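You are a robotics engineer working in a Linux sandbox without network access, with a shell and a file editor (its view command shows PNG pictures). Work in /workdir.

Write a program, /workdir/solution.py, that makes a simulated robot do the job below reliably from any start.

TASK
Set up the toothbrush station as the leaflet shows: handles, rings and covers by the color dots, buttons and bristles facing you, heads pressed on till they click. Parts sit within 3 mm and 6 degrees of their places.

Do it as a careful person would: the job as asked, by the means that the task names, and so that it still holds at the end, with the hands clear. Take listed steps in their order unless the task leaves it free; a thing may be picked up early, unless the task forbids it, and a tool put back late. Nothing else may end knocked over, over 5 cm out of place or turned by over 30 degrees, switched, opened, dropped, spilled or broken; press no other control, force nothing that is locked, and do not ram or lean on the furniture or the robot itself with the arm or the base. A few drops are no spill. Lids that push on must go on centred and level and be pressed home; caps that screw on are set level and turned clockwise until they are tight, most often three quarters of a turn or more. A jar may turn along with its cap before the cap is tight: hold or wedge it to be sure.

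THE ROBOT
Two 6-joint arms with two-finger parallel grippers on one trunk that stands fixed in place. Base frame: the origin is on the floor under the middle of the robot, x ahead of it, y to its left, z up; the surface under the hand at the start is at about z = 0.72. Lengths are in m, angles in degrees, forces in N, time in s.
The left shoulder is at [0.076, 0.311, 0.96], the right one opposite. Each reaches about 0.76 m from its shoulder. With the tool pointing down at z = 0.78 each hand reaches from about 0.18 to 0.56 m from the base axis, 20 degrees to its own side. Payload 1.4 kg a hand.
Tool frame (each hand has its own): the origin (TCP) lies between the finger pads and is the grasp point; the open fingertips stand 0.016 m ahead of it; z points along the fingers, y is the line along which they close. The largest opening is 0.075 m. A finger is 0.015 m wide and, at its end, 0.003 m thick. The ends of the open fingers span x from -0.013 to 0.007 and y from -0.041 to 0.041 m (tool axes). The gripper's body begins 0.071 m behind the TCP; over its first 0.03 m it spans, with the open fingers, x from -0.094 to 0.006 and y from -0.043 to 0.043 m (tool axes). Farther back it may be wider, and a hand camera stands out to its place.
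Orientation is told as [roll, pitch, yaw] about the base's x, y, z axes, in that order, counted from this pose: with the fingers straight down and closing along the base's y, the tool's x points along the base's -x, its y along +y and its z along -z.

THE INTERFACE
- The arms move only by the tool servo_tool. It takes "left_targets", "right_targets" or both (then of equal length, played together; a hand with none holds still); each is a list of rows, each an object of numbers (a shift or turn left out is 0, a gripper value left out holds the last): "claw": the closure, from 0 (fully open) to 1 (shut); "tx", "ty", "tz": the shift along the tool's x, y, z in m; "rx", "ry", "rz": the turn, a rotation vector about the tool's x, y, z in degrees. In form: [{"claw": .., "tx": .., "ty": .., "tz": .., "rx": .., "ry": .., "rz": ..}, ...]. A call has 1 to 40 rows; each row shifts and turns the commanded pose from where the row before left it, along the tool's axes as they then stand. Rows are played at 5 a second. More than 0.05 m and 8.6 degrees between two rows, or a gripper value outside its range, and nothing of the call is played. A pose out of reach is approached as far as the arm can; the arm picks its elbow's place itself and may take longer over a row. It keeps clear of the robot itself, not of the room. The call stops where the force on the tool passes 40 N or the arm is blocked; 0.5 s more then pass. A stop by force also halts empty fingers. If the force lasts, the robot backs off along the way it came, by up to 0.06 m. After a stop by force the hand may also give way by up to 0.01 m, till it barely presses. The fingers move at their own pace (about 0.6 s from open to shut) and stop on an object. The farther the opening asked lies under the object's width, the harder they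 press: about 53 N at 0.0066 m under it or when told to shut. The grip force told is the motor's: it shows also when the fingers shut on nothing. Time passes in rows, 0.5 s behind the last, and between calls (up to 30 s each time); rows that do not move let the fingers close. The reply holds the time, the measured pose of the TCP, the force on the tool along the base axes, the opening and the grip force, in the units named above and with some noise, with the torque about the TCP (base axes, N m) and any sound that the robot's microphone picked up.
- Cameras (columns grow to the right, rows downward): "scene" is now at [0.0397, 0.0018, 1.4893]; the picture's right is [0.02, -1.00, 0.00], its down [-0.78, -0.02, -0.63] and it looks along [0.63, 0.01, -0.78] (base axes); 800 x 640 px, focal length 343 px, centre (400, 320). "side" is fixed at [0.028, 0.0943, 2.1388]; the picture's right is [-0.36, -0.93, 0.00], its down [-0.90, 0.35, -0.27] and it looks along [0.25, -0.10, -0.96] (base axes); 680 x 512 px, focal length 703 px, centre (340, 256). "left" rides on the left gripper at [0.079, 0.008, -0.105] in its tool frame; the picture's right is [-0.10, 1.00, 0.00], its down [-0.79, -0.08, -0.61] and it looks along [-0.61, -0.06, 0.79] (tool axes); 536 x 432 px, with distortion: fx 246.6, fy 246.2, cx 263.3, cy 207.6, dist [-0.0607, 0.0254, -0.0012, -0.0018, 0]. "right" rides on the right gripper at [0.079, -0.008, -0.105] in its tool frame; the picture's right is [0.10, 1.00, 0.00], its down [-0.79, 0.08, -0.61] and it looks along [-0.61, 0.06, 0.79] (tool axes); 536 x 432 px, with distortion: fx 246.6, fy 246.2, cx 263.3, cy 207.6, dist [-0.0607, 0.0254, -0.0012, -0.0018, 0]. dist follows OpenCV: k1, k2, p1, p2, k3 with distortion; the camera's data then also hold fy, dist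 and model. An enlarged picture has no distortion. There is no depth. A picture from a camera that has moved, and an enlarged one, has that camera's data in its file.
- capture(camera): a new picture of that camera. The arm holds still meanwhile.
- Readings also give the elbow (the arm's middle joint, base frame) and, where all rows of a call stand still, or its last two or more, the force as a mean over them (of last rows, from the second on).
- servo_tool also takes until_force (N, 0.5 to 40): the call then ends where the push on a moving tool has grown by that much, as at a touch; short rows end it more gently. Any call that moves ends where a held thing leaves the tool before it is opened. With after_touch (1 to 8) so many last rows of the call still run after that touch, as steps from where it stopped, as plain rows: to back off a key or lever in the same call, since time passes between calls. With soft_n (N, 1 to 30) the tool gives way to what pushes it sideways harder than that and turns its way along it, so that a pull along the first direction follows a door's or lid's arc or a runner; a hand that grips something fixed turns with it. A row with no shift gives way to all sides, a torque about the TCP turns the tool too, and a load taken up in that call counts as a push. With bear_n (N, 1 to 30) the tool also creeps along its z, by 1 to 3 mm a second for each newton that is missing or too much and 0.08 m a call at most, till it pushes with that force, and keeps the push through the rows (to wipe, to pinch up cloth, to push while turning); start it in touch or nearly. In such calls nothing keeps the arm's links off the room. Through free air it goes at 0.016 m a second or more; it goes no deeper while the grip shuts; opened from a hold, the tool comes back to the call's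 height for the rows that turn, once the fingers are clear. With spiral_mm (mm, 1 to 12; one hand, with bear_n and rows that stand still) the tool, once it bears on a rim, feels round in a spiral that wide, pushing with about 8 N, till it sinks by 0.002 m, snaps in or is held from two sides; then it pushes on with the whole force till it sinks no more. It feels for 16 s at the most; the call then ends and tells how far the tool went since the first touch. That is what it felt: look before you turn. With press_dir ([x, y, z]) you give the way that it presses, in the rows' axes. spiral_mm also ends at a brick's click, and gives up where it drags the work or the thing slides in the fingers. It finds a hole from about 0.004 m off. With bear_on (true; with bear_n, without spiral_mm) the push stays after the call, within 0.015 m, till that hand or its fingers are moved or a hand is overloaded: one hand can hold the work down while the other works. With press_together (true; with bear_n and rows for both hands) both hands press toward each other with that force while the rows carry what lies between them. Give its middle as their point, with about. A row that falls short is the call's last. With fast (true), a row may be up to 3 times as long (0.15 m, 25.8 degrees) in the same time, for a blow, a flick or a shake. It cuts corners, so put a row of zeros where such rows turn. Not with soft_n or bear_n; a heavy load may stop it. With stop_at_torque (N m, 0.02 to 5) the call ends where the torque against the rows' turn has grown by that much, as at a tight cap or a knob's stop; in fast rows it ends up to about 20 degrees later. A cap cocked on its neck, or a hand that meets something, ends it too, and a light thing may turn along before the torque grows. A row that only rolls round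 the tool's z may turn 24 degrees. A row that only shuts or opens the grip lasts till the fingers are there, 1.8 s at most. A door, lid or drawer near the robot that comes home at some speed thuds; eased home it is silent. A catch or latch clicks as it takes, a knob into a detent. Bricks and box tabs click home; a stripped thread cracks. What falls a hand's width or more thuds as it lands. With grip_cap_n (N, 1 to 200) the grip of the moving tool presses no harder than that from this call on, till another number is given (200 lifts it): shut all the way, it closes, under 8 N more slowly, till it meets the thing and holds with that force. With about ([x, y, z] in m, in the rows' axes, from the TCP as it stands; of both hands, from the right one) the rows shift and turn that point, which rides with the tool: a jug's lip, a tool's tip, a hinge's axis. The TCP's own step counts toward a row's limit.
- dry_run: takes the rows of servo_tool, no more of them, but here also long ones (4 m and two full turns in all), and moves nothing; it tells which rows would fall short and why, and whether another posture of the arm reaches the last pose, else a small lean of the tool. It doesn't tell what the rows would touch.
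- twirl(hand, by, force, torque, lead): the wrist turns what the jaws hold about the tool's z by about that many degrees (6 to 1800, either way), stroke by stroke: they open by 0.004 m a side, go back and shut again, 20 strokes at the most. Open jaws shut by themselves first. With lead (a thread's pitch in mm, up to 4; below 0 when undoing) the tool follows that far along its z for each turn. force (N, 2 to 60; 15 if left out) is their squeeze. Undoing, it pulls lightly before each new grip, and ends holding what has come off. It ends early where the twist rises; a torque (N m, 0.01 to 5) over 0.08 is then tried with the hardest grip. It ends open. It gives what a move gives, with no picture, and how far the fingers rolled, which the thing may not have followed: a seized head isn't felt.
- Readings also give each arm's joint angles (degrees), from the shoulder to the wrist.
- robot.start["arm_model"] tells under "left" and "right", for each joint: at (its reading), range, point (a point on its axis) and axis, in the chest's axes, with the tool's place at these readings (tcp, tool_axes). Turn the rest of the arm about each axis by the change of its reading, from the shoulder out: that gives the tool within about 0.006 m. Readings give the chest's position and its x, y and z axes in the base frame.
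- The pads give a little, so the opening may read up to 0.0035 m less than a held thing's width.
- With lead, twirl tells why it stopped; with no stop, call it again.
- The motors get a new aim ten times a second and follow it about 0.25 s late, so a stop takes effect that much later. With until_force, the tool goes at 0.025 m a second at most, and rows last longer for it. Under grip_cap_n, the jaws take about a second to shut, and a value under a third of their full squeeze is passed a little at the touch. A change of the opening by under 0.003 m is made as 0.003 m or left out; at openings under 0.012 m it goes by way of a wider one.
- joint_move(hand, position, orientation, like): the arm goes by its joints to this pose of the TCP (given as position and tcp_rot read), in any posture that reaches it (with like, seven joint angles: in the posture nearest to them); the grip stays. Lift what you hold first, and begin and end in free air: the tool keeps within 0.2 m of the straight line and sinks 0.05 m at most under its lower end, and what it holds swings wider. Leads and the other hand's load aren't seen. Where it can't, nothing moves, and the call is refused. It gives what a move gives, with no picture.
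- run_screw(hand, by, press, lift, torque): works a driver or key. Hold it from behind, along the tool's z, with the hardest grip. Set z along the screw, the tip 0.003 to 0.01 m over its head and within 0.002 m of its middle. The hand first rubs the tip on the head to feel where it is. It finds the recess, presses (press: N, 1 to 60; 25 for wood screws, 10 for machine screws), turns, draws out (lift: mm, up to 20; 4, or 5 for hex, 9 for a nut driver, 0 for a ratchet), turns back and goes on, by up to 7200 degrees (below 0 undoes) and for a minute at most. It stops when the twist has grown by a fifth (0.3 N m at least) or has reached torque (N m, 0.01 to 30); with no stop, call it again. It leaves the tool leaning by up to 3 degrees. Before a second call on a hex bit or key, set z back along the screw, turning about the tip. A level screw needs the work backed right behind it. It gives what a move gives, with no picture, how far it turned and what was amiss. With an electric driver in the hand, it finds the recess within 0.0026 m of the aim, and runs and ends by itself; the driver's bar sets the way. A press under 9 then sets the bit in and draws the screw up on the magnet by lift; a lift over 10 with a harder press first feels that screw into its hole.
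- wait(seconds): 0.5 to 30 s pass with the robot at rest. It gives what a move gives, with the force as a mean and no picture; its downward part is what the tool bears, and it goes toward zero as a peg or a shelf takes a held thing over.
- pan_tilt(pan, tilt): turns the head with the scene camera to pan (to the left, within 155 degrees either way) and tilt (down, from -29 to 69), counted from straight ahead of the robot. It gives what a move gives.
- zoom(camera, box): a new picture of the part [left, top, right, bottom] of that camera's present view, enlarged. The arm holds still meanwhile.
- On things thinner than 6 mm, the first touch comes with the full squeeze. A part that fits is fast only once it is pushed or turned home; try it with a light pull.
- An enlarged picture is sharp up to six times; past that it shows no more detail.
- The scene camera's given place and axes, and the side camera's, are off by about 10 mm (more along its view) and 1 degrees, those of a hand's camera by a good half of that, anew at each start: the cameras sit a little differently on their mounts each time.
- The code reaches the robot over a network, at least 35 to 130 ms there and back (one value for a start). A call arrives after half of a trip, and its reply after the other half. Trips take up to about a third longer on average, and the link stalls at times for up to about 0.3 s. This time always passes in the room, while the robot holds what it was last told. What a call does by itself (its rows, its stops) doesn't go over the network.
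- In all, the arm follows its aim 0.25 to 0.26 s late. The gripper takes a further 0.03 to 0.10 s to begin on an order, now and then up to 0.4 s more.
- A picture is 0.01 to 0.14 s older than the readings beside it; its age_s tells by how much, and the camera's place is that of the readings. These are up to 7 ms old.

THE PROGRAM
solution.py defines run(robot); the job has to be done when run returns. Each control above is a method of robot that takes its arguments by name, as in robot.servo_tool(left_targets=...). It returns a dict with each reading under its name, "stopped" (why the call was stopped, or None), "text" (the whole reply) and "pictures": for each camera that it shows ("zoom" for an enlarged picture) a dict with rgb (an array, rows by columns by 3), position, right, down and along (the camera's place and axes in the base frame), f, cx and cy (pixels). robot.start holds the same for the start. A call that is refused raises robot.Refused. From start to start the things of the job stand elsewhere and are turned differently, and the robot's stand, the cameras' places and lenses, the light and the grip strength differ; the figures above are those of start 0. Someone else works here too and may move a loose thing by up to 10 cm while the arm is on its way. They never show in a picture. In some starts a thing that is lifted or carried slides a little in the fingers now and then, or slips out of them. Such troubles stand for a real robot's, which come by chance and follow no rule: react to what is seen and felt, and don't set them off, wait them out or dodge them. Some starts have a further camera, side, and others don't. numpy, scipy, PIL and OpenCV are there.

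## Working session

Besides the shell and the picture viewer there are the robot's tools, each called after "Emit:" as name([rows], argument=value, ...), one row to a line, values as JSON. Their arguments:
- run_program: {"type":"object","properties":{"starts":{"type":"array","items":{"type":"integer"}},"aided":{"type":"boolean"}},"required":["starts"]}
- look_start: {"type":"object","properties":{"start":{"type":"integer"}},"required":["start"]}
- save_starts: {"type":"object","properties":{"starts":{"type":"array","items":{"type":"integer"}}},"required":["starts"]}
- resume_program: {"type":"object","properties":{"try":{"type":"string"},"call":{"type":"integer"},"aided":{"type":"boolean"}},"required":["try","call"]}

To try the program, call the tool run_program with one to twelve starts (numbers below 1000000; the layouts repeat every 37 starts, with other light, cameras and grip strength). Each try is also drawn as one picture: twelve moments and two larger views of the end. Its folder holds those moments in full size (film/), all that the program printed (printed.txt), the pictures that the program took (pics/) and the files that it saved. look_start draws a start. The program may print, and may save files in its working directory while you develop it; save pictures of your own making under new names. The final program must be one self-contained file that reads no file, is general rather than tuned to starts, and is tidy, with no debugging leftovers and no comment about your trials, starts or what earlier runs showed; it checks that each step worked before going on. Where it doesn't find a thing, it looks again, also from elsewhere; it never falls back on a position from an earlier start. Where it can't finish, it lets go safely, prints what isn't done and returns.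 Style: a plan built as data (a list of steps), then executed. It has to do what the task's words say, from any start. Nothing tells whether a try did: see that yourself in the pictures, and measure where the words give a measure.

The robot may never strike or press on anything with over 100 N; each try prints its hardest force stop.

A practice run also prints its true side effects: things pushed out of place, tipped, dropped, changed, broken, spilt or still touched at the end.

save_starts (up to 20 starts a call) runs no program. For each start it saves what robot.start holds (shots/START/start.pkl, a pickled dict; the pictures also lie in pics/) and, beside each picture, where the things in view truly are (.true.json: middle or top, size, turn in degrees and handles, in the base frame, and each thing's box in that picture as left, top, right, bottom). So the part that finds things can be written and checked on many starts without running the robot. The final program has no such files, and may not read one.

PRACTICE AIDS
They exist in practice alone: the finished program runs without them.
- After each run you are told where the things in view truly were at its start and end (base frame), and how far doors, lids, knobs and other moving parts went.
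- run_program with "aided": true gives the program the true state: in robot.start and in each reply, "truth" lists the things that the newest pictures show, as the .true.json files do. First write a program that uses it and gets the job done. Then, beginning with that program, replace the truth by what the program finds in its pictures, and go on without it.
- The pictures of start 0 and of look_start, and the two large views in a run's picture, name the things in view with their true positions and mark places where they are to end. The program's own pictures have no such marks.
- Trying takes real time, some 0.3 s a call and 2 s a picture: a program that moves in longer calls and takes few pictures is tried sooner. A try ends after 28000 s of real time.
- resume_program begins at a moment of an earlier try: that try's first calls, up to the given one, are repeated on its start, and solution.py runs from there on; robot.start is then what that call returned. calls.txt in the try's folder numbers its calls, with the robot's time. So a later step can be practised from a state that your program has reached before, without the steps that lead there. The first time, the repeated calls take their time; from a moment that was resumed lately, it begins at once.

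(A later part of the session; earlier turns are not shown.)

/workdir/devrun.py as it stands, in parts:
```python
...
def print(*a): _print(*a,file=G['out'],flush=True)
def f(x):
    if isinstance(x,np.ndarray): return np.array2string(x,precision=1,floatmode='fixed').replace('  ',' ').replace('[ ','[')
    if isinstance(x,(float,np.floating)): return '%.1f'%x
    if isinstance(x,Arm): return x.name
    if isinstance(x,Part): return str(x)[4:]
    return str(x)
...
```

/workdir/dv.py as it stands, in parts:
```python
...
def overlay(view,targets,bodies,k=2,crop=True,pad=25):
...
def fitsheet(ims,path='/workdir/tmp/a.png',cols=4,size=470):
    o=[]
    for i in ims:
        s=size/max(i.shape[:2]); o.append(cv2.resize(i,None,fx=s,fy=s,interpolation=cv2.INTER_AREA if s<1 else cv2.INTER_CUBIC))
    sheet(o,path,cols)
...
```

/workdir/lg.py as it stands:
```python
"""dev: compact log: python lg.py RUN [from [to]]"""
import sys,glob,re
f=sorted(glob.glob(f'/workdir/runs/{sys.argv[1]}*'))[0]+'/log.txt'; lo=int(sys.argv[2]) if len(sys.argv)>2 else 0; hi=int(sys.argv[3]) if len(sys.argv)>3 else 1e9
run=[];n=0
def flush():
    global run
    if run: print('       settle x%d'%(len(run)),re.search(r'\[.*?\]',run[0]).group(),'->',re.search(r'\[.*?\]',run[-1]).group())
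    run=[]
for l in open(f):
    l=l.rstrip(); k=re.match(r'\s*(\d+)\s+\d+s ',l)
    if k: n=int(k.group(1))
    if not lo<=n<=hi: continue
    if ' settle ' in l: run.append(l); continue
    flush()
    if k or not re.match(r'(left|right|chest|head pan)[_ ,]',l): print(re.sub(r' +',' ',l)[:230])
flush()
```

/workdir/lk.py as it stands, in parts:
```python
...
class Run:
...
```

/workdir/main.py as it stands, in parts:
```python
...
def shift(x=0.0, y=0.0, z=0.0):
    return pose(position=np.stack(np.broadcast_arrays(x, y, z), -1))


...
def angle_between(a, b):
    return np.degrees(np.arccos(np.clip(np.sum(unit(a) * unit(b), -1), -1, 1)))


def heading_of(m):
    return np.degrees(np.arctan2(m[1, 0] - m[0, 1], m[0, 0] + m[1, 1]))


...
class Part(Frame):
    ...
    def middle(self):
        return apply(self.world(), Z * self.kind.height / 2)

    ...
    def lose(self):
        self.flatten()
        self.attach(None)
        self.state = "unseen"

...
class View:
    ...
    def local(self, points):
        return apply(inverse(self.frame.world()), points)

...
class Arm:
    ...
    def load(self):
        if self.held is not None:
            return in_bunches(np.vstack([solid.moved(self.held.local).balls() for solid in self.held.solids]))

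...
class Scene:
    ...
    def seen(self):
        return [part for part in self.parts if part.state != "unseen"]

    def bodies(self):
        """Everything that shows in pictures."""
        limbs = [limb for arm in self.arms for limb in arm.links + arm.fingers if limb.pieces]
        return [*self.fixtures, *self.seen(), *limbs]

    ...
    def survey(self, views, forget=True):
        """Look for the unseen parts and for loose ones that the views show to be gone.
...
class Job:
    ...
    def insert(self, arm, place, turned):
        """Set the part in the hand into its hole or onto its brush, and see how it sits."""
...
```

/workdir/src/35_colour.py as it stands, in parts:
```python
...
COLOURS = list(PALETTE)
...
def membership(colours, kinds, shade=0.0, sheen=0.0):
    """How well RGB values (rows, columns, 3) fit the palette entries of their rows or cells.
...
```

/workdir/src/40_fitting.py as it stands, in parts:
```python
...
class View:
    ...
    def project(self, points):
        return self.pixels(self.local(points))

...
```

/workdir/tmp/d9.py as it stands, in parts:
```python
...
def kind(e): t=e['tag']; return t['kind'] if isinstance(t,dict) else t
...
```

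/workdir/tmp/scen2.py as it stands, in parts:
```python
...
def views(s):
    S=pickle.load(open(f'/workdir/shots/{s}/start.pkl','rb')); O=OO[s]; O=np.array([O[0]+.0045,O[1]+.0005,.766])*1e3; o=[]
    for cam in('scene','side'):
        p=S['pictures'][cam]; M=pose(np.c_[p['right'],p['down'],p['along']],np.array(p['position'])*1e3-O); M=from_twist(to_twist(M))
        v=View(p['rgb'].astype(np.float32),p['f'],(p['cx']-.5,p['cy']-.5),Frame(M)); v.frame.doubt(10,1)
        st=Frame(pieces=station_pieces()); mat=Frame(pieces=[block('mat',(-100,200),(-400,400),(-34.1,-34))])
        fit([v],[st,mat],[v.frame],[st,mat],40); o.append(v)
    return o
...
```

```bash
cd /workdir && cat lk.py && cat src/45_seeking.py && python lg.py 024_start13 0 100 | cut -c1-220 | head -40
```

```text
"""dev: replay looks/surveys: python lk.py RUN cols size n[b] ...   (b: overlay before the fit; r: raw)"""
import sys,glob,pickle,cv2,numpy as np
import devrun; from dv import *
class Run:
    def __init__(s,name):
        s.d=sorted(glob.glob(f'/workdir/runs/{name.rstrip("/")}*'))[0]; s.looks=pickle.load(open(s.d+'/looks.pkl','rb'))
    def at(s,n): return min(s.looks,key=lambda l:abs(l['n']-n))
    def load(s,l):
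        job=devrun.restore(l['state']); S=job.scene
        views=[View(balanced(cv2.imread(f'{s.d}/raw/{n:04d}.jpg')[...,::-1],S.gains[c]),f,ctr,S.cameras[c]) for n,c,f,ctr in l['views']]
        return job,S,views
    def redo(s,l,S,views):
        it=iter(views); S.picture=lambda *a,**k: next(it)
        parts=[S.parts[i] for i in l['parts']]
        return S.look(S.arms[l['arm']],parts,None,l['reach'],len(views)>1,[S.parts[i] for i in l['marks']])
if __name__=='__main__':
    R=Run(sys.argv[1]); cols,size=int(sys.argv[2]),int(sys.argv[3]); ims=[]
    for a in sys.argv[4:]:
        l=R.at(int(a.rstrip('brf'))); job,S,views=R.load(l)
        if l['kind']=='look':
            T=[S.parts[i] for i in l['parts']+l['marks']]; b=T[0].local.copy()
            if 'b' not in a: r=R.redo(l,S,views); print(l['n'],T[0],'share %.2f'%r,to_twist(inverse(b)@T[0].local).round(1))
            T=T+[S.station]*('f' in a)
        else: T=S.seen()
        for v in views:
            i=np.clip(v.image,0,255).astype(np.uint8) if 'r' in a else overlay(v,T,S.bodies(),crop='f' not in a,pad=40)
            i=np.ascontiguousarray(i); cv2.putText(i,str(l['n']),(4,24),0,.8,(255,255,0),2); ims.append(i)
    fitsheet(ims,cols=cols,size=size)
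# ---------------------------------------------------------------- seeking by colour

class Evidence:
    """A coarse copy of a view; it tells where a colour shows that the known bodies don't explain."""

    def __init__(self, view, bodies):
        image = cv2.resize(view.image, None, fx=0.5, fy=0.5, interpolation=cv2.INTER_AREA)
        self.view = View(image, view.focal / 2, (view.centre - 0.5) / 2, view.frame)
        self.depth, self.known = np.full(image.shape[:2], np.inf), np.full(image.shape[:2], -1)
        self.fits, self.explained = {}, np.zeros(image.shape[:2], np.float32)
        for body in bodies:
            self.include(body)

    def render(self, body):
        """The window of the picture around a body, and the body's depth and colour in it."""
        pixels = self.view.project(body.points())
        left, top = np.clip(pixels.min(0), 0, self.view.size - 1).astype(int)
        right, bottom = np.clip(pixels.max(0) + 2, 1, self.view.size).astype(int)
        grid = np.stack(np.meshgrid(np.arange(left, right), np.arange(top, bottom)), -1)
        depth, colour = first_hits(self.view, grid.reshape(-1, 2), [body])
        return np.s_[top:bottom, left:right], depth.reshape(grid.shape[:2]), colour.reshape(grid.shape[:2])

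    def include(self, body):
        window, depth, colour = self.render(body)
        nearer = depth < self.depth[window]
        self.depth[window][nearer], self.known[window][nearer] = depth[nearer], colour[nearer]
        self.explained[window][nearer] = membership(self.view.image[window], colour)[nearer]

    def surplus(self, colour):
        """From 1 where the colour shows unexplained to -1 where what is known shows instead."""
        if colour not in self.fits:
            self.fits[colour] = membership(self.view.image, colour)
        fits = self.fits[colour]
        return fits - np.maximum(self.explained, 0.3 * (1 - fits))

    def match(self, body, reach=0):
        """The body's best shift in the picture, within reach (mm).

        Returns that shift, the area that then speaks for the body, and the area of it in view.
        """
        (rows, columns), depth, colour = self.render(body)
        shown = depth < self.depth[rows, columns] + 10
        if not shown.any():
            return np.zeros(2), 0.0, 0.0
        cell = np.median(depth[shown]) / self.view.focal
        margin = int(reach / cell)
        region = np.s_[rows.start:rows.stop + 2 * margin, columns.start:columns.stop + 2 * margin]
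        scores = sum(cv2.matchTemplate(np.pad(self.surplus(index), margin)[region],
                                       (shown & (colour == index)).astype(np.float32), cv2.TM_CCORR)
                     for index in np.unique(colour[shown]))
        _, score, _, best = cv2.minMaxLoc(scores)
        return np.subtract(best, margin), score * cell ** 2, shown.sum() * cell ** 2

    def align(self, frame, bodies):
        """Move a frame that carries the camera to where the colours of other bodies show best.

        Poses are drawn from its doubt, then ever closer about the best of them.
        """
        view, start, random = self.view, frame.local, np.random.default_rng(0)
        grid = np.linspace(-0.25, 1.25, 70)
        pixels = corners(grid, grid, (0,))[:, :2] * view.size
        depth, colours = first_hits(view, pixels, bodies)
        points = view.frame.world()[:3, 3] + view.rays(pixels[colours >= 0]) * depth[colours >= 0, None]
        kinds, index, counts = np.unique(colours[colours >= 0], return_inverse=True, return_counts=True)
        maps = np.array([cv2.GaussianBlur(self.surplus(kind), (0, 0), 2) for kind in kinds])

        def score(twist):
            frame.local = start @ from_twist(twist)
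            spots = view.project(points)
            column, row = np.clip(spots, 0, view.size - 1).astype(int).T
            weights = view.contains(spots) * (self.known[row, column] < 0) / np.sqrt(counts[index])
            return weights @ maps[index, row, column] / (weights.sum() + 10)

        mean, spread = np.zeros(6), 2 * frame.covariance
        for _ in range(12):
            best = np.array(sorted(random.multivariate_normal(mean, spread, 200), key=score)[-25:])
            mean, spread = best.mean(0), 0.3 * spread + np.cov(best.T)
        frame.local = start @ from_twist(mean)

    def seeds(self, part, count):
        """Pixels around which the part's colours show on the mat, the table or the station."""
        ground = np.isin(self.known, [COLOURS.index(name) for name in ("mat", "wood", "white", "dot")])
        own = {COLOURS.index(piece.colour) for piece in part.pieces if piece.colour not in ("hole", "steel")}
        shows = ground * np.max([self.surplus(colour) for colour in own], 0).clip(0)
        if not ground.any():
            return []
        cell = np.median(self.depth[ground]) / self.view.focal
        size = max(part.kind.height, 20) / cell
        seeds = []
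        while len(seeds) < count:
            _, peak, _, seed = cv2.minMaxLoc(cv2.GaussianBlur(shows, (0, 0), size / 5))
            if peak * 2 * np.pi * (size * cell / 5) ** 2 < 25:
                break
            seeds.append(seed)
            cv2.circle(shows, seed, int(0.75 * size), 0, -1)
        return np.array(seeds, float)


 3 1s travel left 28 30.0
 13 9s base [465.9 -68.0 747.3 0.0 0.0 0.4] parts tube [-6, 203, 20]; cup [181, 31, -10] tilt 91; floss [167, -103, -5]; timer [-80, -160, 5]; blue cover [125, -359, -14]; green cover [98, 310, -15]; pink cover [135, 435
 13 9s travel left 28 40.0
 21 34s camera left [4.5 -0.5 -7.1 -0.3 0.2 -0.1] [0.95, 0.98, 0.98, 0.92]
 22 34s look st 0.97/1446 mat 0.57/411 | tool [-4.2 -0.7 15.4 -1.2 -2.3 -2.0]
 22 34s travel left 28 40.0
 25 39s look st 0.98/1414 mat 1.00/319 | tool [0.3 0.4 0.4 -0.0 0.0 0.1]
 25 39s travel left 28 40.0
 28 44s look st 0.96/1273 mat 0.48/622 | tool [-0.1 -0.0 -0.5 -0.1 -0.0 -0.2]
 28 44s travel left 28 40.0
 30 50s travel right 28 40.0
 38 59s camera right [5.4 -1.3 -1.1 -0.6 0.7 0.6] [0.98, 0.83, 0.89, 0.96]
 39 59s look st 1.00/1374 mat 0.68/460 | tool [-6.0 -2.7 16.3 0.6 -0.3 -1.4]
 39 59s travel right 28 40.0
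 42 64s look st 1.00/1400 mat 0.99/319 | tool [0.1 -0.1 0.0 -0.1 0.1 -0.1]
 42 64s travel right 28 40.0
 45 69s look st 1.00/1311 mat 0.51/638 | tool [-0.3 -0.0 0.5 -0.0 0.2 0.1]
 45 69s travel right 28 40.0
 47 75s == saved cup aside
 49 75s GRASP cup right cost 37.6 pitch 130 side 15 z 3 open 54 cpu 23
 50 80s travel right 28 25.4
 54 86s look cup 0.17/143 | tool [0.0 2.5 -0.6 -0.3 -0.0 -0.0] cup [-0.3 -1.5 1.9 0.0 1.1 -0.2]
 54 86s look cup 0.20/163 | tool [0.7 -7.4 4.7 2.5 -0.2 3.6] cup [2.2 -9.8 -2.7 -4.2 -8.5 -0.3]
 55 86s SURVEY cup UNSEEN
 55 86s TROUBLE the cup isn't where it was
 55 86s travel right 28 36.5
 59 94s SURVEY cup at [181. 31. -10.] tilt 91
 59 94s GRASP cup right cost 40.1 pitch 130 side 15 z 3 open 54 cpu 26
 60 96s travel right 28 25.4
 64 102s look cup 0.17/145 | tool [0.5 2.1 -0.3 -0.3 0.0 -0.1] cup [-0.5 -1.5 0.9 0.1 1.3 0.4]
 64 102s look cup 0.26/148 | tool [-0.2 -8.7 5.5 3.2 -0.4 4.0] cup [0.6 -11.4 -5.8 -4.7 -5.4 5.5]
 65 102s SURVEY cup UNSEEN
 65 102s TROUBLE the cup isn't where it was
 65 102s travel right 28 28.3
 69 109s SURVEY cup at [182. 31. -10.] tilt 92
 69 109s GRASP cup right cost 42.5 pitch 130 side 15 z 3 open 54 cpu 28
 70 112s travel right 28 25.2
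 74 118s look cup 0.17/144 | tool [-0.4 2.6 -0.5 -0.3 -0.1 -0.0] cup [-0.1 -1.8 0.5 0.0 0.4 0.4]
 74 118s look cup 0.34/157 | tool [-0.5 -8.5 5.9 3.1 -0.5 4.1] cup [0.3 -12.2 -6.9 -4.7 -5.6 5.0]
 75 118s SURVEY cup UNSEEN
```

```bash
cd /workdir && python lk.py 024_start13 2 1400 59rf 55rf && python lg.py 024_start13 0 2000 | grep -E "cup" | grep -vE "look " | cut -c1-130 | sed -n '28,70p'
```

```text
 115 181s SURVEY cup UNSEEN
 115 181s TROUBLE the cup isn't where it was
 117 181s SURVEY cup UNSEEN
 123 196s SURVEY cup at [182. 31. -10.] tilt 91
 925 1181s == saved cup
 927 1181s GRASP cup NONE cpu 96
 932 1195s SURVEY cup at [182. 35. -6.] tilt 1
 932 1195s TROUBLE there is no way to take the cup as it seems to lie
 934 1195s GRASP cup right cost 13.2 pitch 50 side 60 z 44 open 54 cpu 97
 946 1210s gripped cup 39.1 12.7
 948 1212s put cup 2.9 home [-36.0 -93.0 -22.0] -60.0
 961 1232s lined up cup [0.1 1.5 3.4 -0.0 0.4 -0.4]
 964 1234s lowered cup [0.4 -0.6 -5.2 0.3 -0.3 -0.4]
 965 1237s seated cup [0.2 -0.3 -0.2 0.4 -0.3 -0.3] [-0.2, 0.0, -2.2]
 971 1243s placed cup [0.7 -0.6 -0.2 -0.1 0.2 -60.3]
 truth teal rinse cup [0.421, -0.164, 0.764] 177.0 0
1018 1291s review cup 86.0 [0.0 -0.5 -0.4 -0.0 0.3 -60.4]
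FINAL purple case z765 y180 t0; blue cover z922 y146 t0; green cover z923 y225 t0; pink cover z923 y15 t0; yellow cover z922 y29 t
```

View /workdir/tmp/a.png

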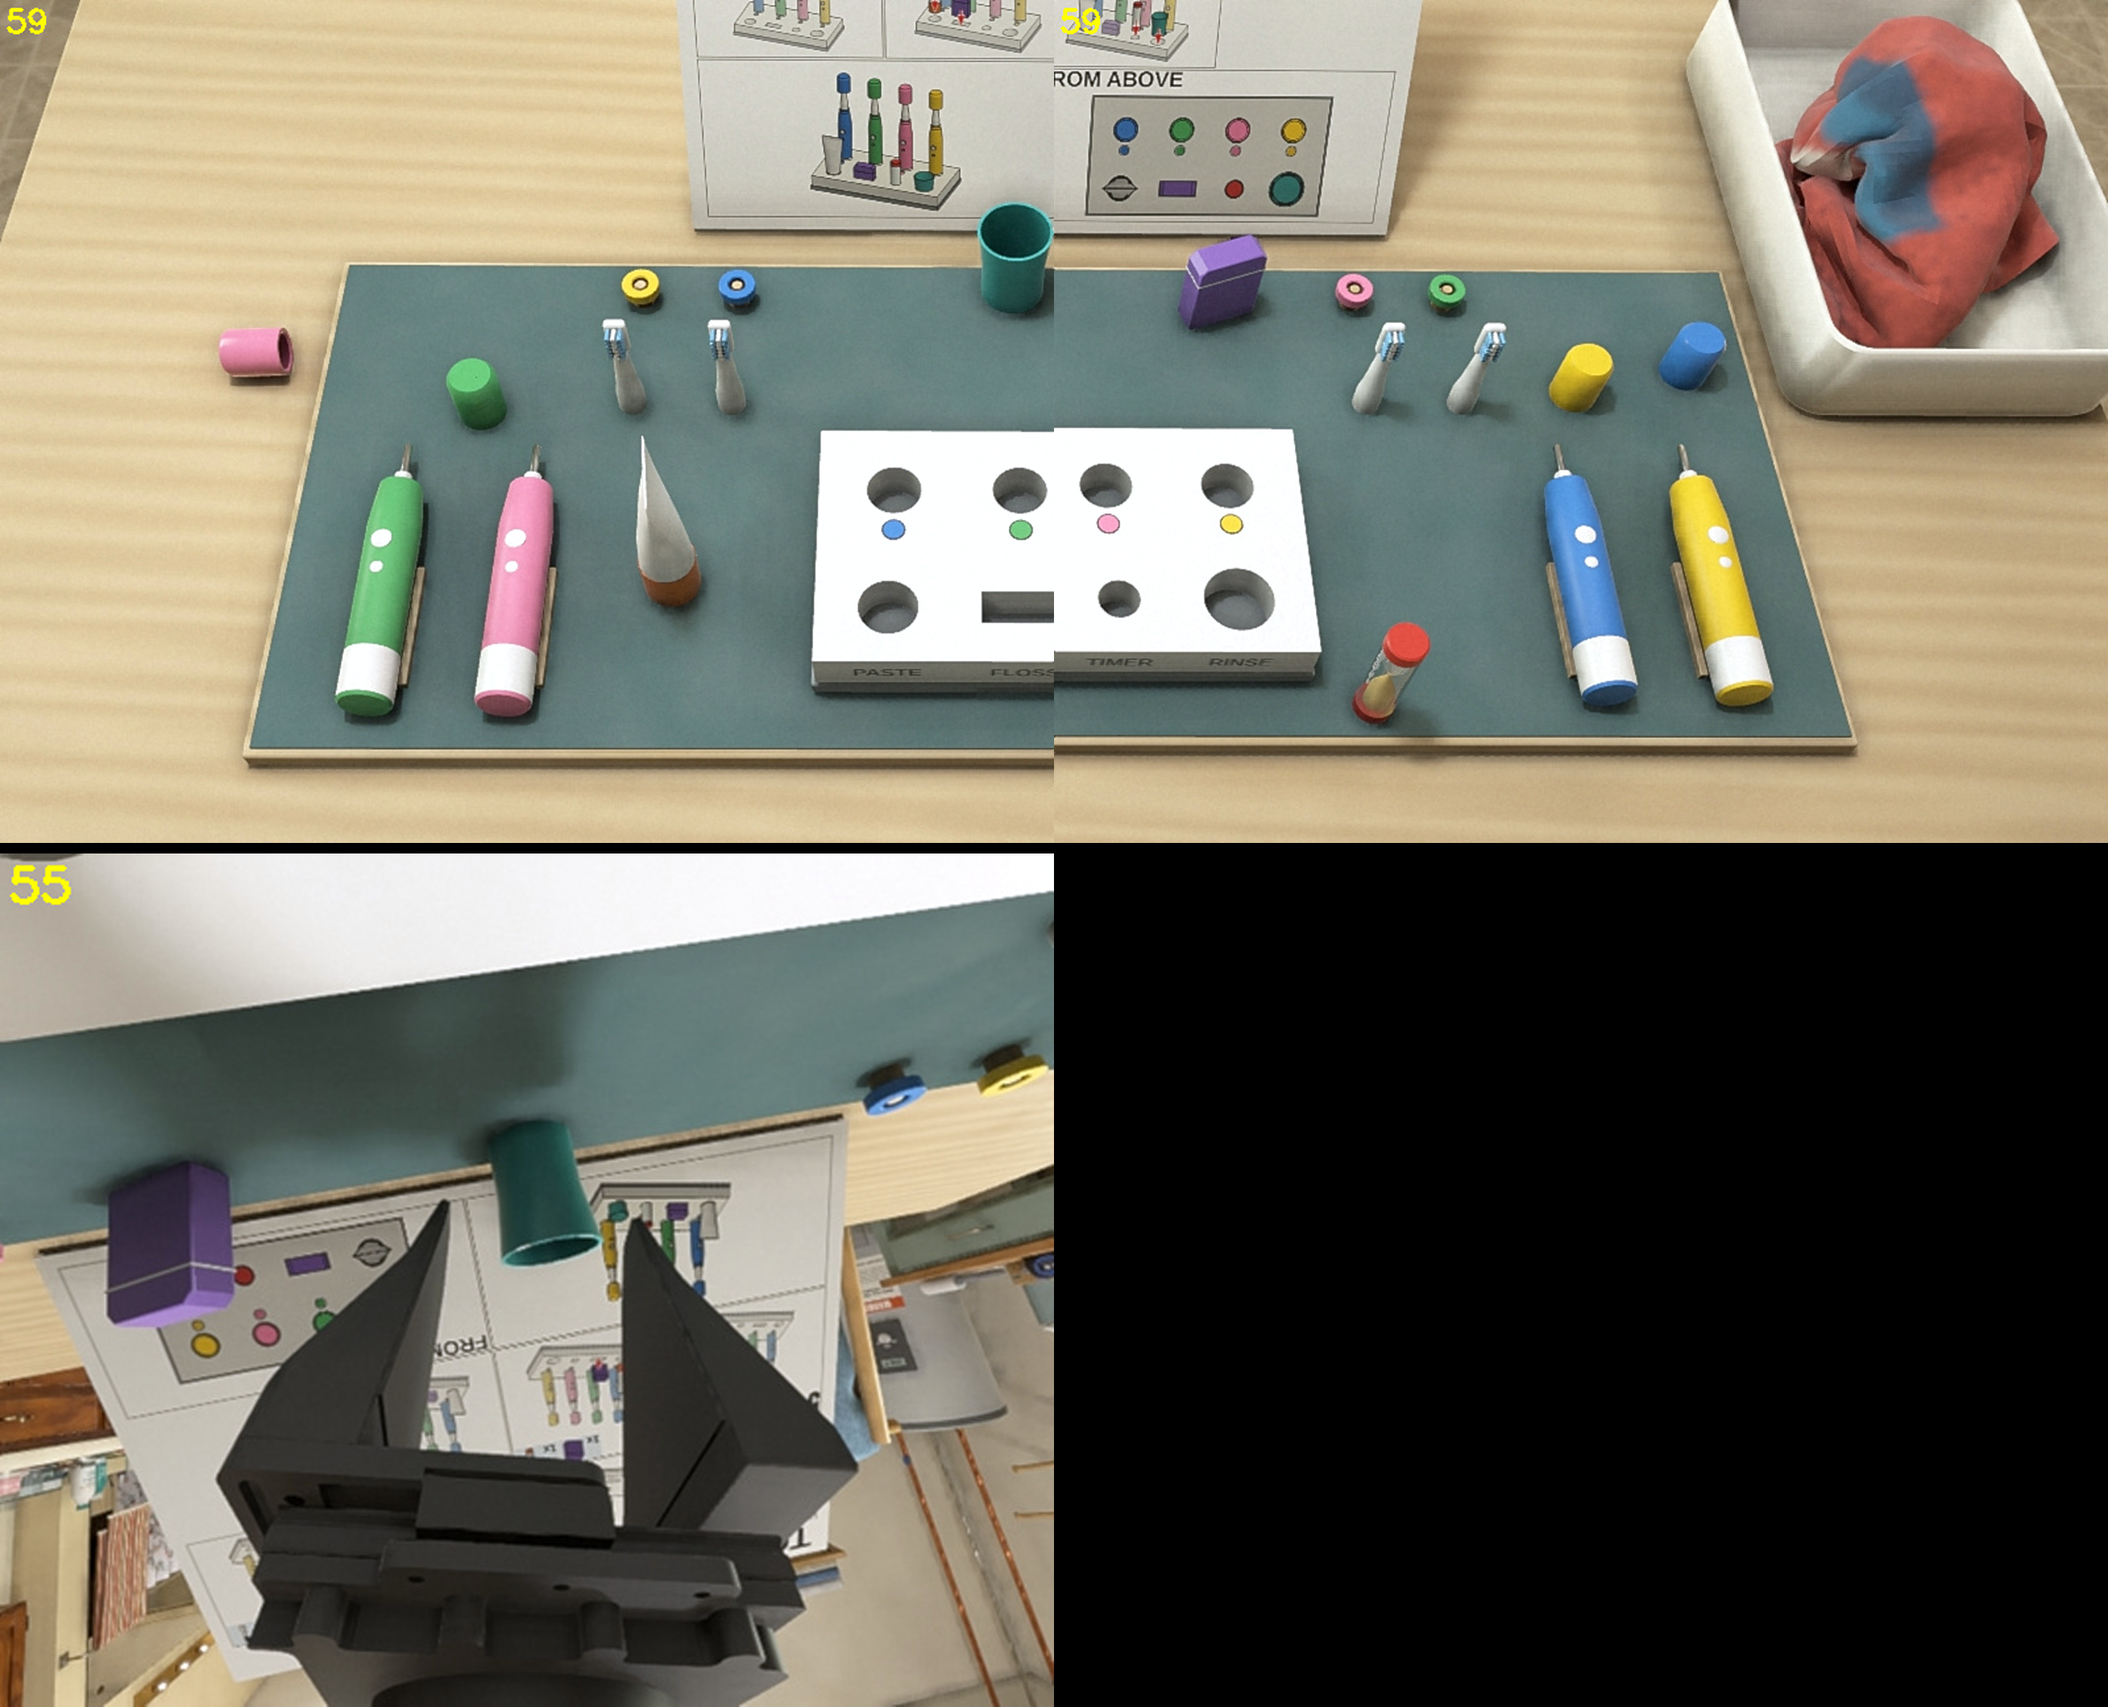

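```bash
cd /workdir && cat > tmp/sv.py <<'EOF'
"""redo recorded surveys verbosely: python tmp/sv.py RUN n ..."""
import sys; sys.path.insert(0,'/workdir')
from lk import *
import main as m
from devrun import f
def note(tag,*a):
    if isinstance(tag,Part): print('    ',f(tag),tag.middle().round(),'tilt %.0f hd %.0f'%(angle_between(tag.local[:3,2],Z),heading_of(tag.local)),'share %.2f len %.0f col %.2f'%a[:3],'most %.0f'%a[3],'score %.0f'%(a[4] if len(a)>4 else 0))
m.note=note
R=Run(sys.argv[1]); ims=[]
for n in sys.argv[2:]:
    l=min([l for l in R.looks if l['kind']=='survey'],key=lambda l:abs(l['n']-int(n.split(':')[0]))); job,S,views=R.load(l)
    M=[S.parts[i] for i in l['missing']]
    if ':' in n: M=[p for p in M if p.sort==n.split(':')[1]]
    for p in M: p.lose()
    for p in S.parts:
        if p not in M and p.state=='unseen': p.state='skip'; p.local=shift(0,0,-999)
    print(l['n'],[f(p) for p in M]); S.survey(views); print('  ->',[(f(p),p.state,p.middle().round()) for p in M])
    for v in views:
        i=np.ascontiguousarray(overlay(v,[p for p in M if p.state!='unseen'] or [S.station],S.bodies(),crop=False)); cv2.putText(i,str(l['n']),(4,24),0,.8,(255,255,0),2); ims.append(i)
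fitsheet(ims,cols=3,size=520)
EOF
python tmp/sv.py 024_start13 55 59; python tmp/sv.py 024_start5 89 853; python tmp/sv.py 024_start8 13:floss 622 795 805 824 827
```

```text
55 ['cup']
     cup [190.  35. -10.] tilt 90 hd -163 share 0.31 len 239 col 0.79 most 727 score 0
     cup [161.  32.  -1.] tilt 47 hd 179 share 0.37 len 245 col 0.61 most 727 score 0
  -> [('cup', 'unseen', array([161.,  32.,  -1.]))]
59 ['cup']
     cup [180.  31.  -6.] tilt 0 hd 0 share 0.96 len 224 col 0.91 most 1759 score 0
     cup [181.  31. -10.] tilt 91 hd -2 share 0.70 len 163 col 0.86 most 1759 score 0
     cup [177.  31.  -2.] tilt 36 hd -2 share 0.51 len 190 col 0.86 most 1759 score 0
     cup [184.  30.  -6.] tilt 180 hd -169 share 0.59 len 143 col 0.87 most 1759 score 0
  -> [('cup', 'loose', array([181.,  31., -10.]))]
89 ['timer']
  -> [('timer', 'unseen', array([ 152., -124.,    5.]))]
853 ['tube']
     tube [-152.  -24.    8.] tilt 0 hd 0 share 0.00 len 0 col 0.00 most 1800 score 0
     tube [1551. 1499.  -28.] tilt 90 hd -75 share 0.16 len 115 col 0.31 most 1800 score 0
     tube [-169.  -34.    3.] tilt 45 hd -165 share 0.00 len 0 col 0.00 most 1800 score 0
     tube [-147.   39.    8.] tilt 180 hd 0 share 0.00 len 0 col 0.00 most 1800 score 0
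     tube [-166.  -41.    8.] tilt 0 hd 0 share 0.00 len 0 col 0.00 most 2288 score 0
     tube [ 246. 2272.  -21.] tilt 90 hd -90 share 0.01 len 230 col 0.76 most 2288 score 0
     tube [-191. -133.    3.] tilt 45 hd -135 share 0.00 len 0 col 0.00 most 2288 score 0
     tube [-161.  -39.    8.] tilt 180 hd 0 share 0.00 len 0 col 0.00 most 2288 score 0
     tube [-124. -305.    8.] tilt 0 hd 0 share 0.00 len 0 col 0.00 most 3564 score 0
     tube [-157.  592.  -21.] tilt 90 hd 76 share 0.13 len 142 col 0.98 most 3564 score 0
     tube [-194. 1218.    2.] tilt 45 hd 105 share 0.02 len 92 col 0.96 most 3564 score 0
     tube [ -71. 1318.    8.] tilt 0 hd 90 share 0.01 len 281 col 0.72 most 1592 score 0
     tube [-1632. -2210.   -28.] tilt 90 hd 135 share 0.00 len 0 col 0.00 most 1592 score 0
     tube [-386. -713.    3.] tilt 45 hd 60 share 0.00 len 0 col 0.00 most 1592 score 0
  -> [('tube', 'unseen', array([-386., -713.,    3.]))]
13 ['floss']
  -> [('floss', 'unseen', array([-102., -312.,  -17.]))]
622 ['floss']
     floss [116.  39.   3.] tilt 49 hd -62 share 0.40 len 52 col 0.71 most 66 score 0
  -> [('floss', 'unseen', array([ 177., -167.,   -5.]))]
795 ['floss']
     floss [112.  50.  -5.] tilt 0 hd 105 share 0.54 len 159 col 0.74 most 638 score 0
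     floss [120.  54. -10.] tilt 91 hd -90 share 0.51 len 127 col 0.53 most 638 score 0
     floss [113.  49.  -2.] tilt 41 hd 132 share 0.38 len 140 col 0.34 most 638 score 0
     floss [111.  47.  -5.] tilt 180 hd -155 share 0.68 len 155 col 0.64 most 638 score 0
  -> [('floss', 'loose', array([111.,  47.,  -5.]))]
805 ['floss']
     floss [113.  35. -10.] tilt 91 hd -175 share 0.18 len 133 col 0.89 most 1839 score 0
     floss [108.  30.  -5.] tilt 45 hd -95 share 0.51 len 184 col 0.91 most 1839 score 0
  -> [('floss', 'loose', array([108.,  30.,  -5.]))]
824 ['floss']
  -> [('floss', 'unseen', array([ 175., -166.,   -5.]))]
827 ['floss']
     floss [104.  47.  -5.] tilt 0 hd 95 share 0.86 len 106 col 0.94 most 2417 score 0
     floss [109.  43. -11.] tilt 90 hd -92 share 0.66 len 112 col 0.94 most 2417 score 0
     floss [109.  45. -10.] tilt 47 hd -77 share 0.34 len 113 col 0.65 most 2417 score 0
     floss [104.  47.  -5.] tilt 180 hd -21 share 0.86 len 104 col 0.92 most 2417 score 0
  -> [('floss', 'loose', array([104.,  47.,  -5.]))]
```

View /workdir/tmp/a.png

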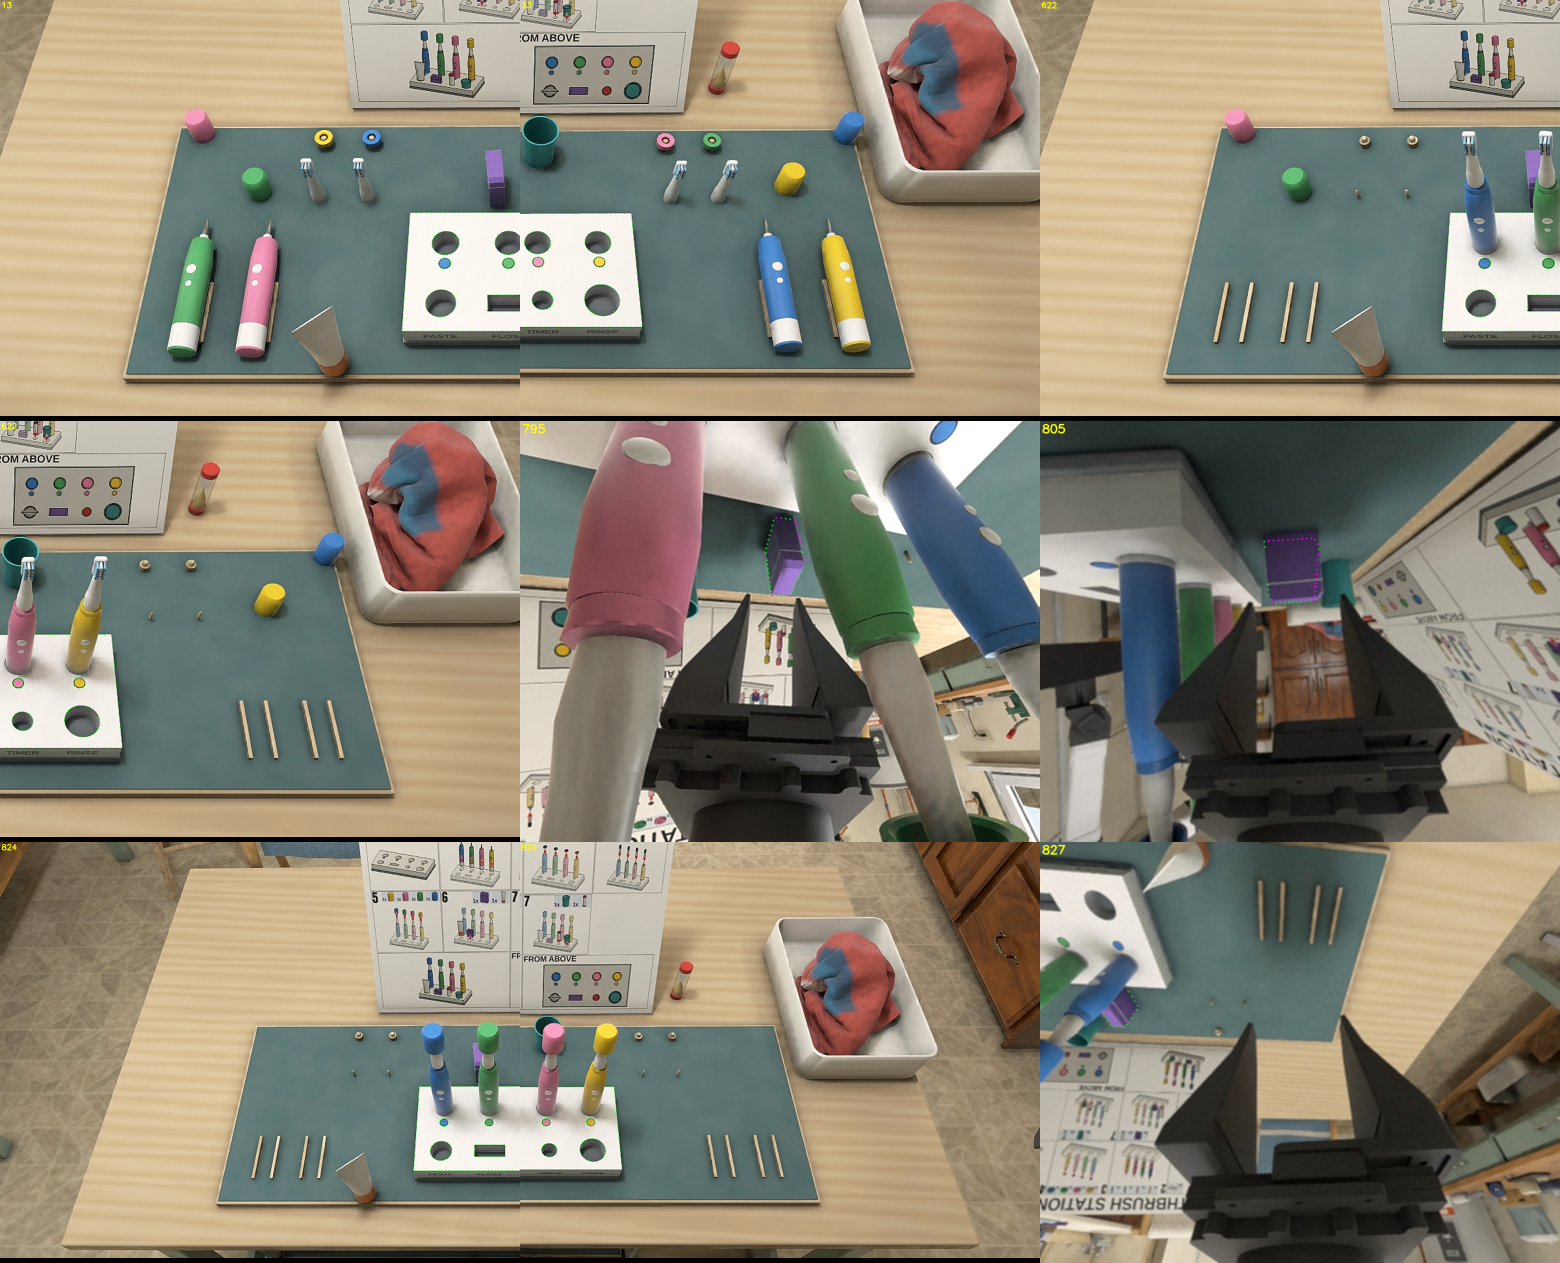

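```bash
cd /workdir && cat src/35_colour.py && cat src/40_fitting.py && cat > tmp/t1.py <<'EOF'
import sys; sys.path.insert(0,'/workdir')
from lk import *
R=Run('024_start8'); l=[l for l in R.looks if l['kind']=='survey'][0]; job,S,views=R.load(l); print(l['n'],S.gains['scene'])
v=views[0]; p=v.project(np.array([[110,45,z] for z in (-15,0,10,19.8)])).astype(int)
for x,y in p: c=v.image[y,x]; print(c,cv2.cvtColor(c[None,None].astype(np.float32),cv2.COLOR_RGB2HSV),membership(c[None,None].astype(np.float32),COLOURS.index('purple')))
print([(str(q),q.middle().round()) for q in S.seen() if not q.kind.stand])
EOF
python tmp/t1.py
```

```text
# ---------------------------------------------------------------- colours

# Hue, its half width, and the ranges of saturation and brightness under neutral light.
PALETTE = {
    "blue": (212, 13, 0.37, 2, 25, 999), "green": (125, 26, 0.27, 2, 25, 999),
    "pink": (341, 16, 0.22, 0.55, 25, 999), "yellow": (50, 9, 0.52, 2, 25, 999),
    "purple": (279, 38, 0.20, 2, 25, 999), "red": (5, 10, 0.51, 2, 25, 999),
    "teal": (169, 17, 0.37, 2, 20, 999), "orange": (25, 10, 0.53, 2, 25, 999),
    "white": (0, 999, -1, 0.155, 68, 999), "steel": (0, 999, -1, 0.17, 35, 999),
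    "bristle": (204, 17, 0.04, 0.58, 40, 999), "sand": (43, 10, 0.33, 0.54, 40, 999),
    "dark": (0, 999, -1, 0.24, -99, 92), "hole": (0, 999, -1, 2, -99, 135),
    "dot": (0, 999, 0.2, 2, 40, 999), "mat": (172, 24, 0.11, 0.33, 25, 175),
    "wood": (36, 11, 0.18, 0.47, 60, 999), "paper": (0, 999, -1, 0.2, 100, 999),
}
COLOURS = list(PALETTE)
BRUSH_COLOURS = COLOURS[:4]
COLOUR_TABLE = np.array(list(PALETTE.values()), np.float32)
MAT_TINT = np.array([0.87, 1.08, 1.05])


def balanced(image, gains):
    """The image under channel gains, such that what was overexposed stays so."""
    return np.minimum(image * (gains / gains.min()), 255)


def membership(colours, kinds, shade=0.0, sheen=0.0):
    """How well RGB values (rows, columns, 3) fit the palette entries of their rows or cells.

    Glare shifts the hue of colours, and light from the wooden table warms neutral ones.
    In full shade, they may be as dark as they like; with sheen, they may be paler and further off.
    """
    hue, saturation, value = np.moveaxis(cv2.cvtColor(np.maximum(colours, 1), cv2.COLOR_RGB2HSV), -1, 0)
    middle, width, pale, vivid, dim, bright = np.moveaxis(COLOUR_TABLE[kinds], -1, 0)
    glare = np.clip((value - 246) / 8, 0, 1)
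    warmth = (width > 180) * np.clip(2 - abs(wrap(hue - 32)) / 20, 0, 1)
    saturation = saturation * (1 - 0.45 * warmth) * value / (value + 12 * shade)
    dim = dim - shade * (dim + 15).clip(0)
    margins = [(width + 15 * glare + 20 * sheen - abs(wrap(hue - middle))) / 7,
               (saturation - pale * (1 - 0.4 * sheen) + 0.08 * glare) / 0.08,
               (vivid + 0.1 * sheen - saturation) / 0.08, (value - dim) / 30, (bright - value) / 40]
    return np.clip(0.5 + np.min(margins, 0), 0, 1)


def unlikeness(colours, kinds):
    """How far RGB values lie from their palette entries in the plane of hue and saturation."""
    hue, saturation, value = np.moveaxis(cv2.cvtColor(np.maximum(colours, 1), cv2.COLOR_RGB2HSV), -1, 0)
    middle, width, pale, *_ = np.moveaxis(COLOUR_TABLE[kinds], -1, 0)
    typical = (width < 180) * (pale + 0.25) * np.exp(1j * np.radians(middle))
    return abs(saturation * value / (value + 10) * np.exp(1j * np.radians(hue)) - typical)


# ---------------------------------------------------------------- fitting outlines

class View:
    """An undistorted picture and the frame of the camera that took it."""

    def __init__(self, image, focal, centre, frame):
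        self.image, self.focal, self.centre, self.frame = image, focal, np.asarray(centre), frame
        self.size = np.array(image.shape[1::-1])

    def local(self, points):
        return apply(inverse(self.frame.world()), points)

    def pixels(self, local):
        return self.focal * local[..., :2] / np.maximum(local[..., 2:], 1e-3) + self.centre

    def project(self, points):
        return self.pixels(self.local(points))

    def rays(self, pixels):
        flat = (np.asarray(pixels, float) - self.centre) / self.focal
        return unit(np.concatenate([flat, np.ones_like(flat[..., :1])], -1)) @ self.frame.world()[:3, :3].T

    def on_level(self, pixels, z):
        eye, rays = self.frame.world()[:3, 3], self.rays(pixels)
        return eye + rays * (z - eye[2]) / rays[..., 2:]

    def contains(self, pixels, border=0):
        return ((pixels >= border) & (pixels <= self.size - 1 - border)).all(-1)

    def sample(self, pixels):
        return cv2.remap(self.image, pixels.astype(np.float32), None, cv2.INTER_CUBIC,
                         borderMode=cv2.BORDER_REPLICATE)

    def shade(self, local):
        """How deep points lie in the shadow between the fingers, if this is a hand's view."""
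        away = norm(apply(self.frame.local, local) - (-15, 0, -40))
        return np.clip((70 - away) / 35, 0, 1) * (self.frame.parent is not None)


def first_hits(view, pixels, bodies):
    """Distance to, and colour of, the nearest modelled surface behind each pixel."""
    depth, colour = np.full(len(pixels), np.inf), np.full(len(pixels), -1)
    eye, rays = view.frame.world()[:3, 3], view.rays(pixels)
    for body in bodies:
        world = body.world()
        own_eye, own_rays = apply(inverse(world), eye), rays @ world[:3, :3]
        for piece in body.pieces:
            if piece.shows(own_eye):
                entry = piece.entry(own_eye, own_rays)
                colour[entry < depth] = COLOURS.index(piece.colour)
                depth = np.minimum(depth, entry)
    return depth, colour


class Outline:
    """Points on the visible outline of a body in a view, and the edges found near them."""

    SPACING = 5.0
    STEP_ASIDE = 0.7
    SHEEN_DEPTH = 1.8

    def __init__(self, view, body, bodies):
        self.view, self.body = view, body
        to_view = inverse(view.frame.world()) @ body.world()
        eye = inverse(to_view)[:3, 3]
        found = [self.along(piece, eye) for piece in body.pieces if piece.edges and piece.shows(eye)]
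        points, outward, inside, spacing = (np.concatenate(column) for column in zip(*found))
        local = apply(to_view, points)
        pixels = view.pixels(local)
        keep = np.flatnonzero((local[:, 2] > 15) & view.contains(pixels, 4))
        normals = unit((outward[keep] @ to_view[:3, :3].T)[:, :2])
        aside = normals * np.maximum(self.STEP_ASIDE * view.focal / local[keep, 2:], 1.7)
        depth, colour = first_hits(view, np.vstack([pixels[keep] - aside, pixels[keep] + aside]), bodies)
        depth, colour, distance = depth.reshape(2, -1), colour.reshape(2, -1), norm(local[keep])
        seen = (colour[0] == inside[keep]) & (colour[1] != inside[keep])
        seen &= (depth[0] > distance - 14) & (depth[1] > distance - 4)
        keep = keep[seen]
        self.points, self.pixels, self.normals = points[keep], pixels[keep], normals[seen]
        self.inside, self.spacing = inside[keep], spacing[keep]
        self.scale, self.shade = view.focal / local[keep, 2], view.shade(local[keep])

    def along(self, piece, eye):
        start = piece.points[piece.rim(eye)]
        end = np.roll(start, -1, 0)
        a, b = unit(start - eye), unit(end - eye)
        arc = np.r_[0, np.cumsum(norm(b - a))]
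        distance = norm(piece.centre - eye)
        step = max(self.SPACING / self.view.focal, 0.6 / distance, arc[-1] / 160)
        count = int(arc[-1] / step) + 4
        at = np.interp((np.arange(count) + 0.5) * arc[-1] / count, arc, np.arange(len(arc)))
        side, share = at.astype(int), (at % 1)[:, None]
        outward = unit(np.cross(a, b))[side]
        outward *= -np.sign(outward @ (piece.points.mean(0) - eye))[:, None]
        return (start[side] + share * (end - start)[side], outward,
                np.full(count, COLOURS.index(piece.colour)), np.full(count, arc[-1] / count * distance))

    def search(self, reach):
        """Rate every place within reach (mm) across the outline as the body's edge."""
        self.reach = max(2.5, reach * np.median(self.scale))
        step = max(0.5, self.reach / 14)
        lag = max(1, round(0.9 / step))
        gap = max(lag, round(2.0 / step))
        depth = max(gap, round(self.SHEEN_DEPTH * np.median(self.scale) / step))
        count = int(self.reach / step) + 1
        across = np.arange(-count - depth, count + gap + 1) * step
        line = self.pixels[:, None] + across[:, None] * self.normals[:, None]
        tangent = (self.normals[:, ::-1] * (0.8, -0.8))[:, None]
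        profile = (self.view.sample(line + tangent) + self.view.sample(line - tangent)) / 2
        middle = np.arange(depth, len(across) - gap)
        change = profile[:, middle + lag] - profile[:, middle - lag]
        contrast = norm(change)
        fitting = self.colour_fit(profile, middle - depth, middle - gap, middle + gap)
        before, peak, after = contrast[:, :-2], contrast[:, 1:-1], contrast[:, 2:]
        is_peak = (peak >= before) & (peak > after) & self.view.contains(line[:, middle[1:-1]], 2)
        nudge = 0.5 * (before - after) / np.minimum(before - 2 * peak + after, -1e-6)
        self.offsets = across[middle[1:-1]] + step * nudge * is_peak
        self.rating = is_peak * fitting[:, 1:-1] * peak ** 2 / (peak ** 2 + 18.0 ** 2) * (peak / 60) ** 0.2
        self.polarity = np.tanh(change[:, 1:-1].sum(-1) / (peak + 1))

    def colour_fit(self, profile, deep, inner, outer):
        """How well the colours on both sides speak for an edge of the body.

        Glossy sides fade to grey at the outline; there it is enough that the colour changes the right way.
        """
        kinds, shade = self.inside[:, None], self.shade[:, None]
        member, unlike = membership(profile, kinds, shade), unlikeness(profile, kinds)
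        plain = (0.1 + member[:, inner]) * (1.1 - 0.7 * member[:, outer]) / 1.21
        trend = np.clip((unlike[:, outer] - unlike[:, inner]) / 0.08, 0, 1)
        return np.maximum(plain, trend * (0.15 + 0.55 * membership(profile[:, deep], kinds, shade, 1.0)))

    def best_shift(self):
        """How far across itself the outline moves under the best shift in the picture."""
        steps = np.linspace(-self.reach, self.reach, 29)
        near = np.exp(-0.5 * ((self.offsets[:, None] - steps[:, None]) / (self.reach / 12)) ** 2)
        rated = (near * self.rating[:, None]).max(-1)
        shifts = np.stack(np.meshgrid(steps, steps), -1).reshape(-1, 2)
        shifts = shifts[norm(shifts) <= self.reach]
        moved = shifts @ self.normals.T
        index = np.rint((moved + self.reach) / (steps[1] - steps[0])).astype(int)
        total = rated[np.arange(len(rated)), index].sum(1) * (1 - 0.15 * norm(shifts) / self.reach)
        return moved[np.argmax(total)]

    def linearise(self, free):
        """How far the outline has moved across itself, and its derivatives by the frames."""
        world = apply(self.body.world(), self.points)
        local = self.view.local(world)
        moved = np.sum((self.view.pixels(local) - self.pixels) * self.normals, 1)
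        slope = np.c_[self.normals, -np.sum(self.normals * local[:, :2], 1) / local[:, 2]]
        slope = (slope * self.view.focal / local[:, 2:]) @ self.view.frame.world()[:3, :3].T
        jacobian = np.zeros((len(world), 6 * len(free) + 1))
        for index, frame in enumerate(free):
            sign = (frame in self.body.chain()) - (frame in self.view.frame.chain())
            if sign:
                at = frame.world()
                own = sign * slope @ at[:3, :3]
                lever = np.radians(np.cross(apply(inverse(at), world), own))
                jacobian[:, 6 * index:6 * index + 6] = np.c_[own, lever]
        return moved, jacobian

    def choose(self, expected, width):
        """The likeliest edge near the expected offsets: its offset, rating and polarity."""
        score = self.rating * np.exp(-0.5 * ((self.offsets - expected[:, None]) / width) ** 2)
        pick = np.arange(len(score)), score.argmax(1)
        return self.offsets[pick], self.rating[pick], self.polarity[pick]

    def noise(self):
        return np.hypot(0.3, 0.1 * self.scale)


def fit(views, targets, free, bodies, reach=4.0):
    """Move the free frames, as far as their doubt allows, till the targets' outlines lie on edges.

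    Returns for each target the share of its visible outline that does, and that outline's length.
    """
    start = [frame.local.copy() for frame in free]
    prior = np.zeros((6 * len(free) + 1,) * 2)
    prior[-1, -1] = 1 / 0.3 ** 2
    for index, frame in enumerate(free):
        part = slice(6 * index, 6 * index + 6)
        prior[part, part] = np.linalg.inv(frame.covariance + 1e-6 * np.eye(6))
    state, information, first = np.zeros(len(prior)), prior, True
    while True:
        outlines = [Outline(view, body, bodies) for view in views for body in targets]
        outlines = [outline for outline in outlines if len(outline.points) >= 4]
        for outline in outlines:
            outline.search(reach)
        for narrowing in (0.35, 0.25, 0.18, 0.14):
            information, pull = prior.copy(), -prior @ state
            for outline in outlines:
                moved, jacobian = outline.linearise(free)
                expected = outline.best_shift() if first and reach > 2 else moved
                width = np.maximum(outline.reach * narrowing, 2 * outline.noise())
                offset, rating, polarity = outline.choose(expected, width[:, None])
                jacobian[:, -1] = polarity
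                weight = rating / (1 + (2 * (offset - expected) / width) ** 2) ** 2
                weight *= np.minimum(1, outline.spacing / 4) / outline.noise() ** 2
                information += jacobian.T @ (jacobian * weight[:, None])
                pull += jacobian.T @ (weight * (offset - moved - polarity * state[-1]))
            state += np.linalg.solve(information, pull)
            for index, frame in enumerate(free):
                frame.local = start[index] @ from_twist(state[6 * index:6 * index + 6])
            first = False
        if reach <= 1.0:
            break
        reach = max(1.0, reach / 2.5)
    covariance = np.linalg.inv(information)
    for index, frame in enumerate(free):
        frame.covariance = covariance[6 * index:6 * index + 6, 6 * index:6 * index + 6]
    return {body: support([outline for outline in outlines if outline.body is body]) for body in targets}


def support(outlines, tolerance=0.35):
    """The share of the outlines that lies within the tolerance (mm) of an edge, and their length."""
    good, length = 0.0, 1e-6
    for outline in outlines:
        moved, _ = outline.linearise([])
        slack = np.maximum(1.0, tolerance * outline.scale)
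        offset, rating, _ = outline.choose(moved, slack[:, None])
        good += outline.spacing @ ((abs(offset - moved) < slack) * np.minimum(1, rating / 0.3))
        length += outline.spacing.sum()
    return good / length, length


13 [1.01 0.99 0.99]
[58.21 42.09 81.  ] [[[264.86   0.48  81.  ]]] [[1.]]
[155.22 119.26 198.  ] [[[267.41   0.4  198.  ]]] [[1.]]
[155.22 119.26 200.  ] [[[266.73   0.4  200.  ]]] [[1.]]
[155.22 119.26 200.  ] [[[266.73   0.4  200.  ]]] [[1.]]
[('the tube', array([-85., 197.,  20.])), ('the cup', array([160., -37.,  -7.])), ('the timer', array([ 268., -255.,   -7.])), ('the blue cover', array([ 187., -387.,  -14.])), ('the green cover', array([110., 295., -14.])), ('the pink cover', array([187., 369., -14.])), ('the yellow cover', array([ 118., -309.,  -14.]))]
```

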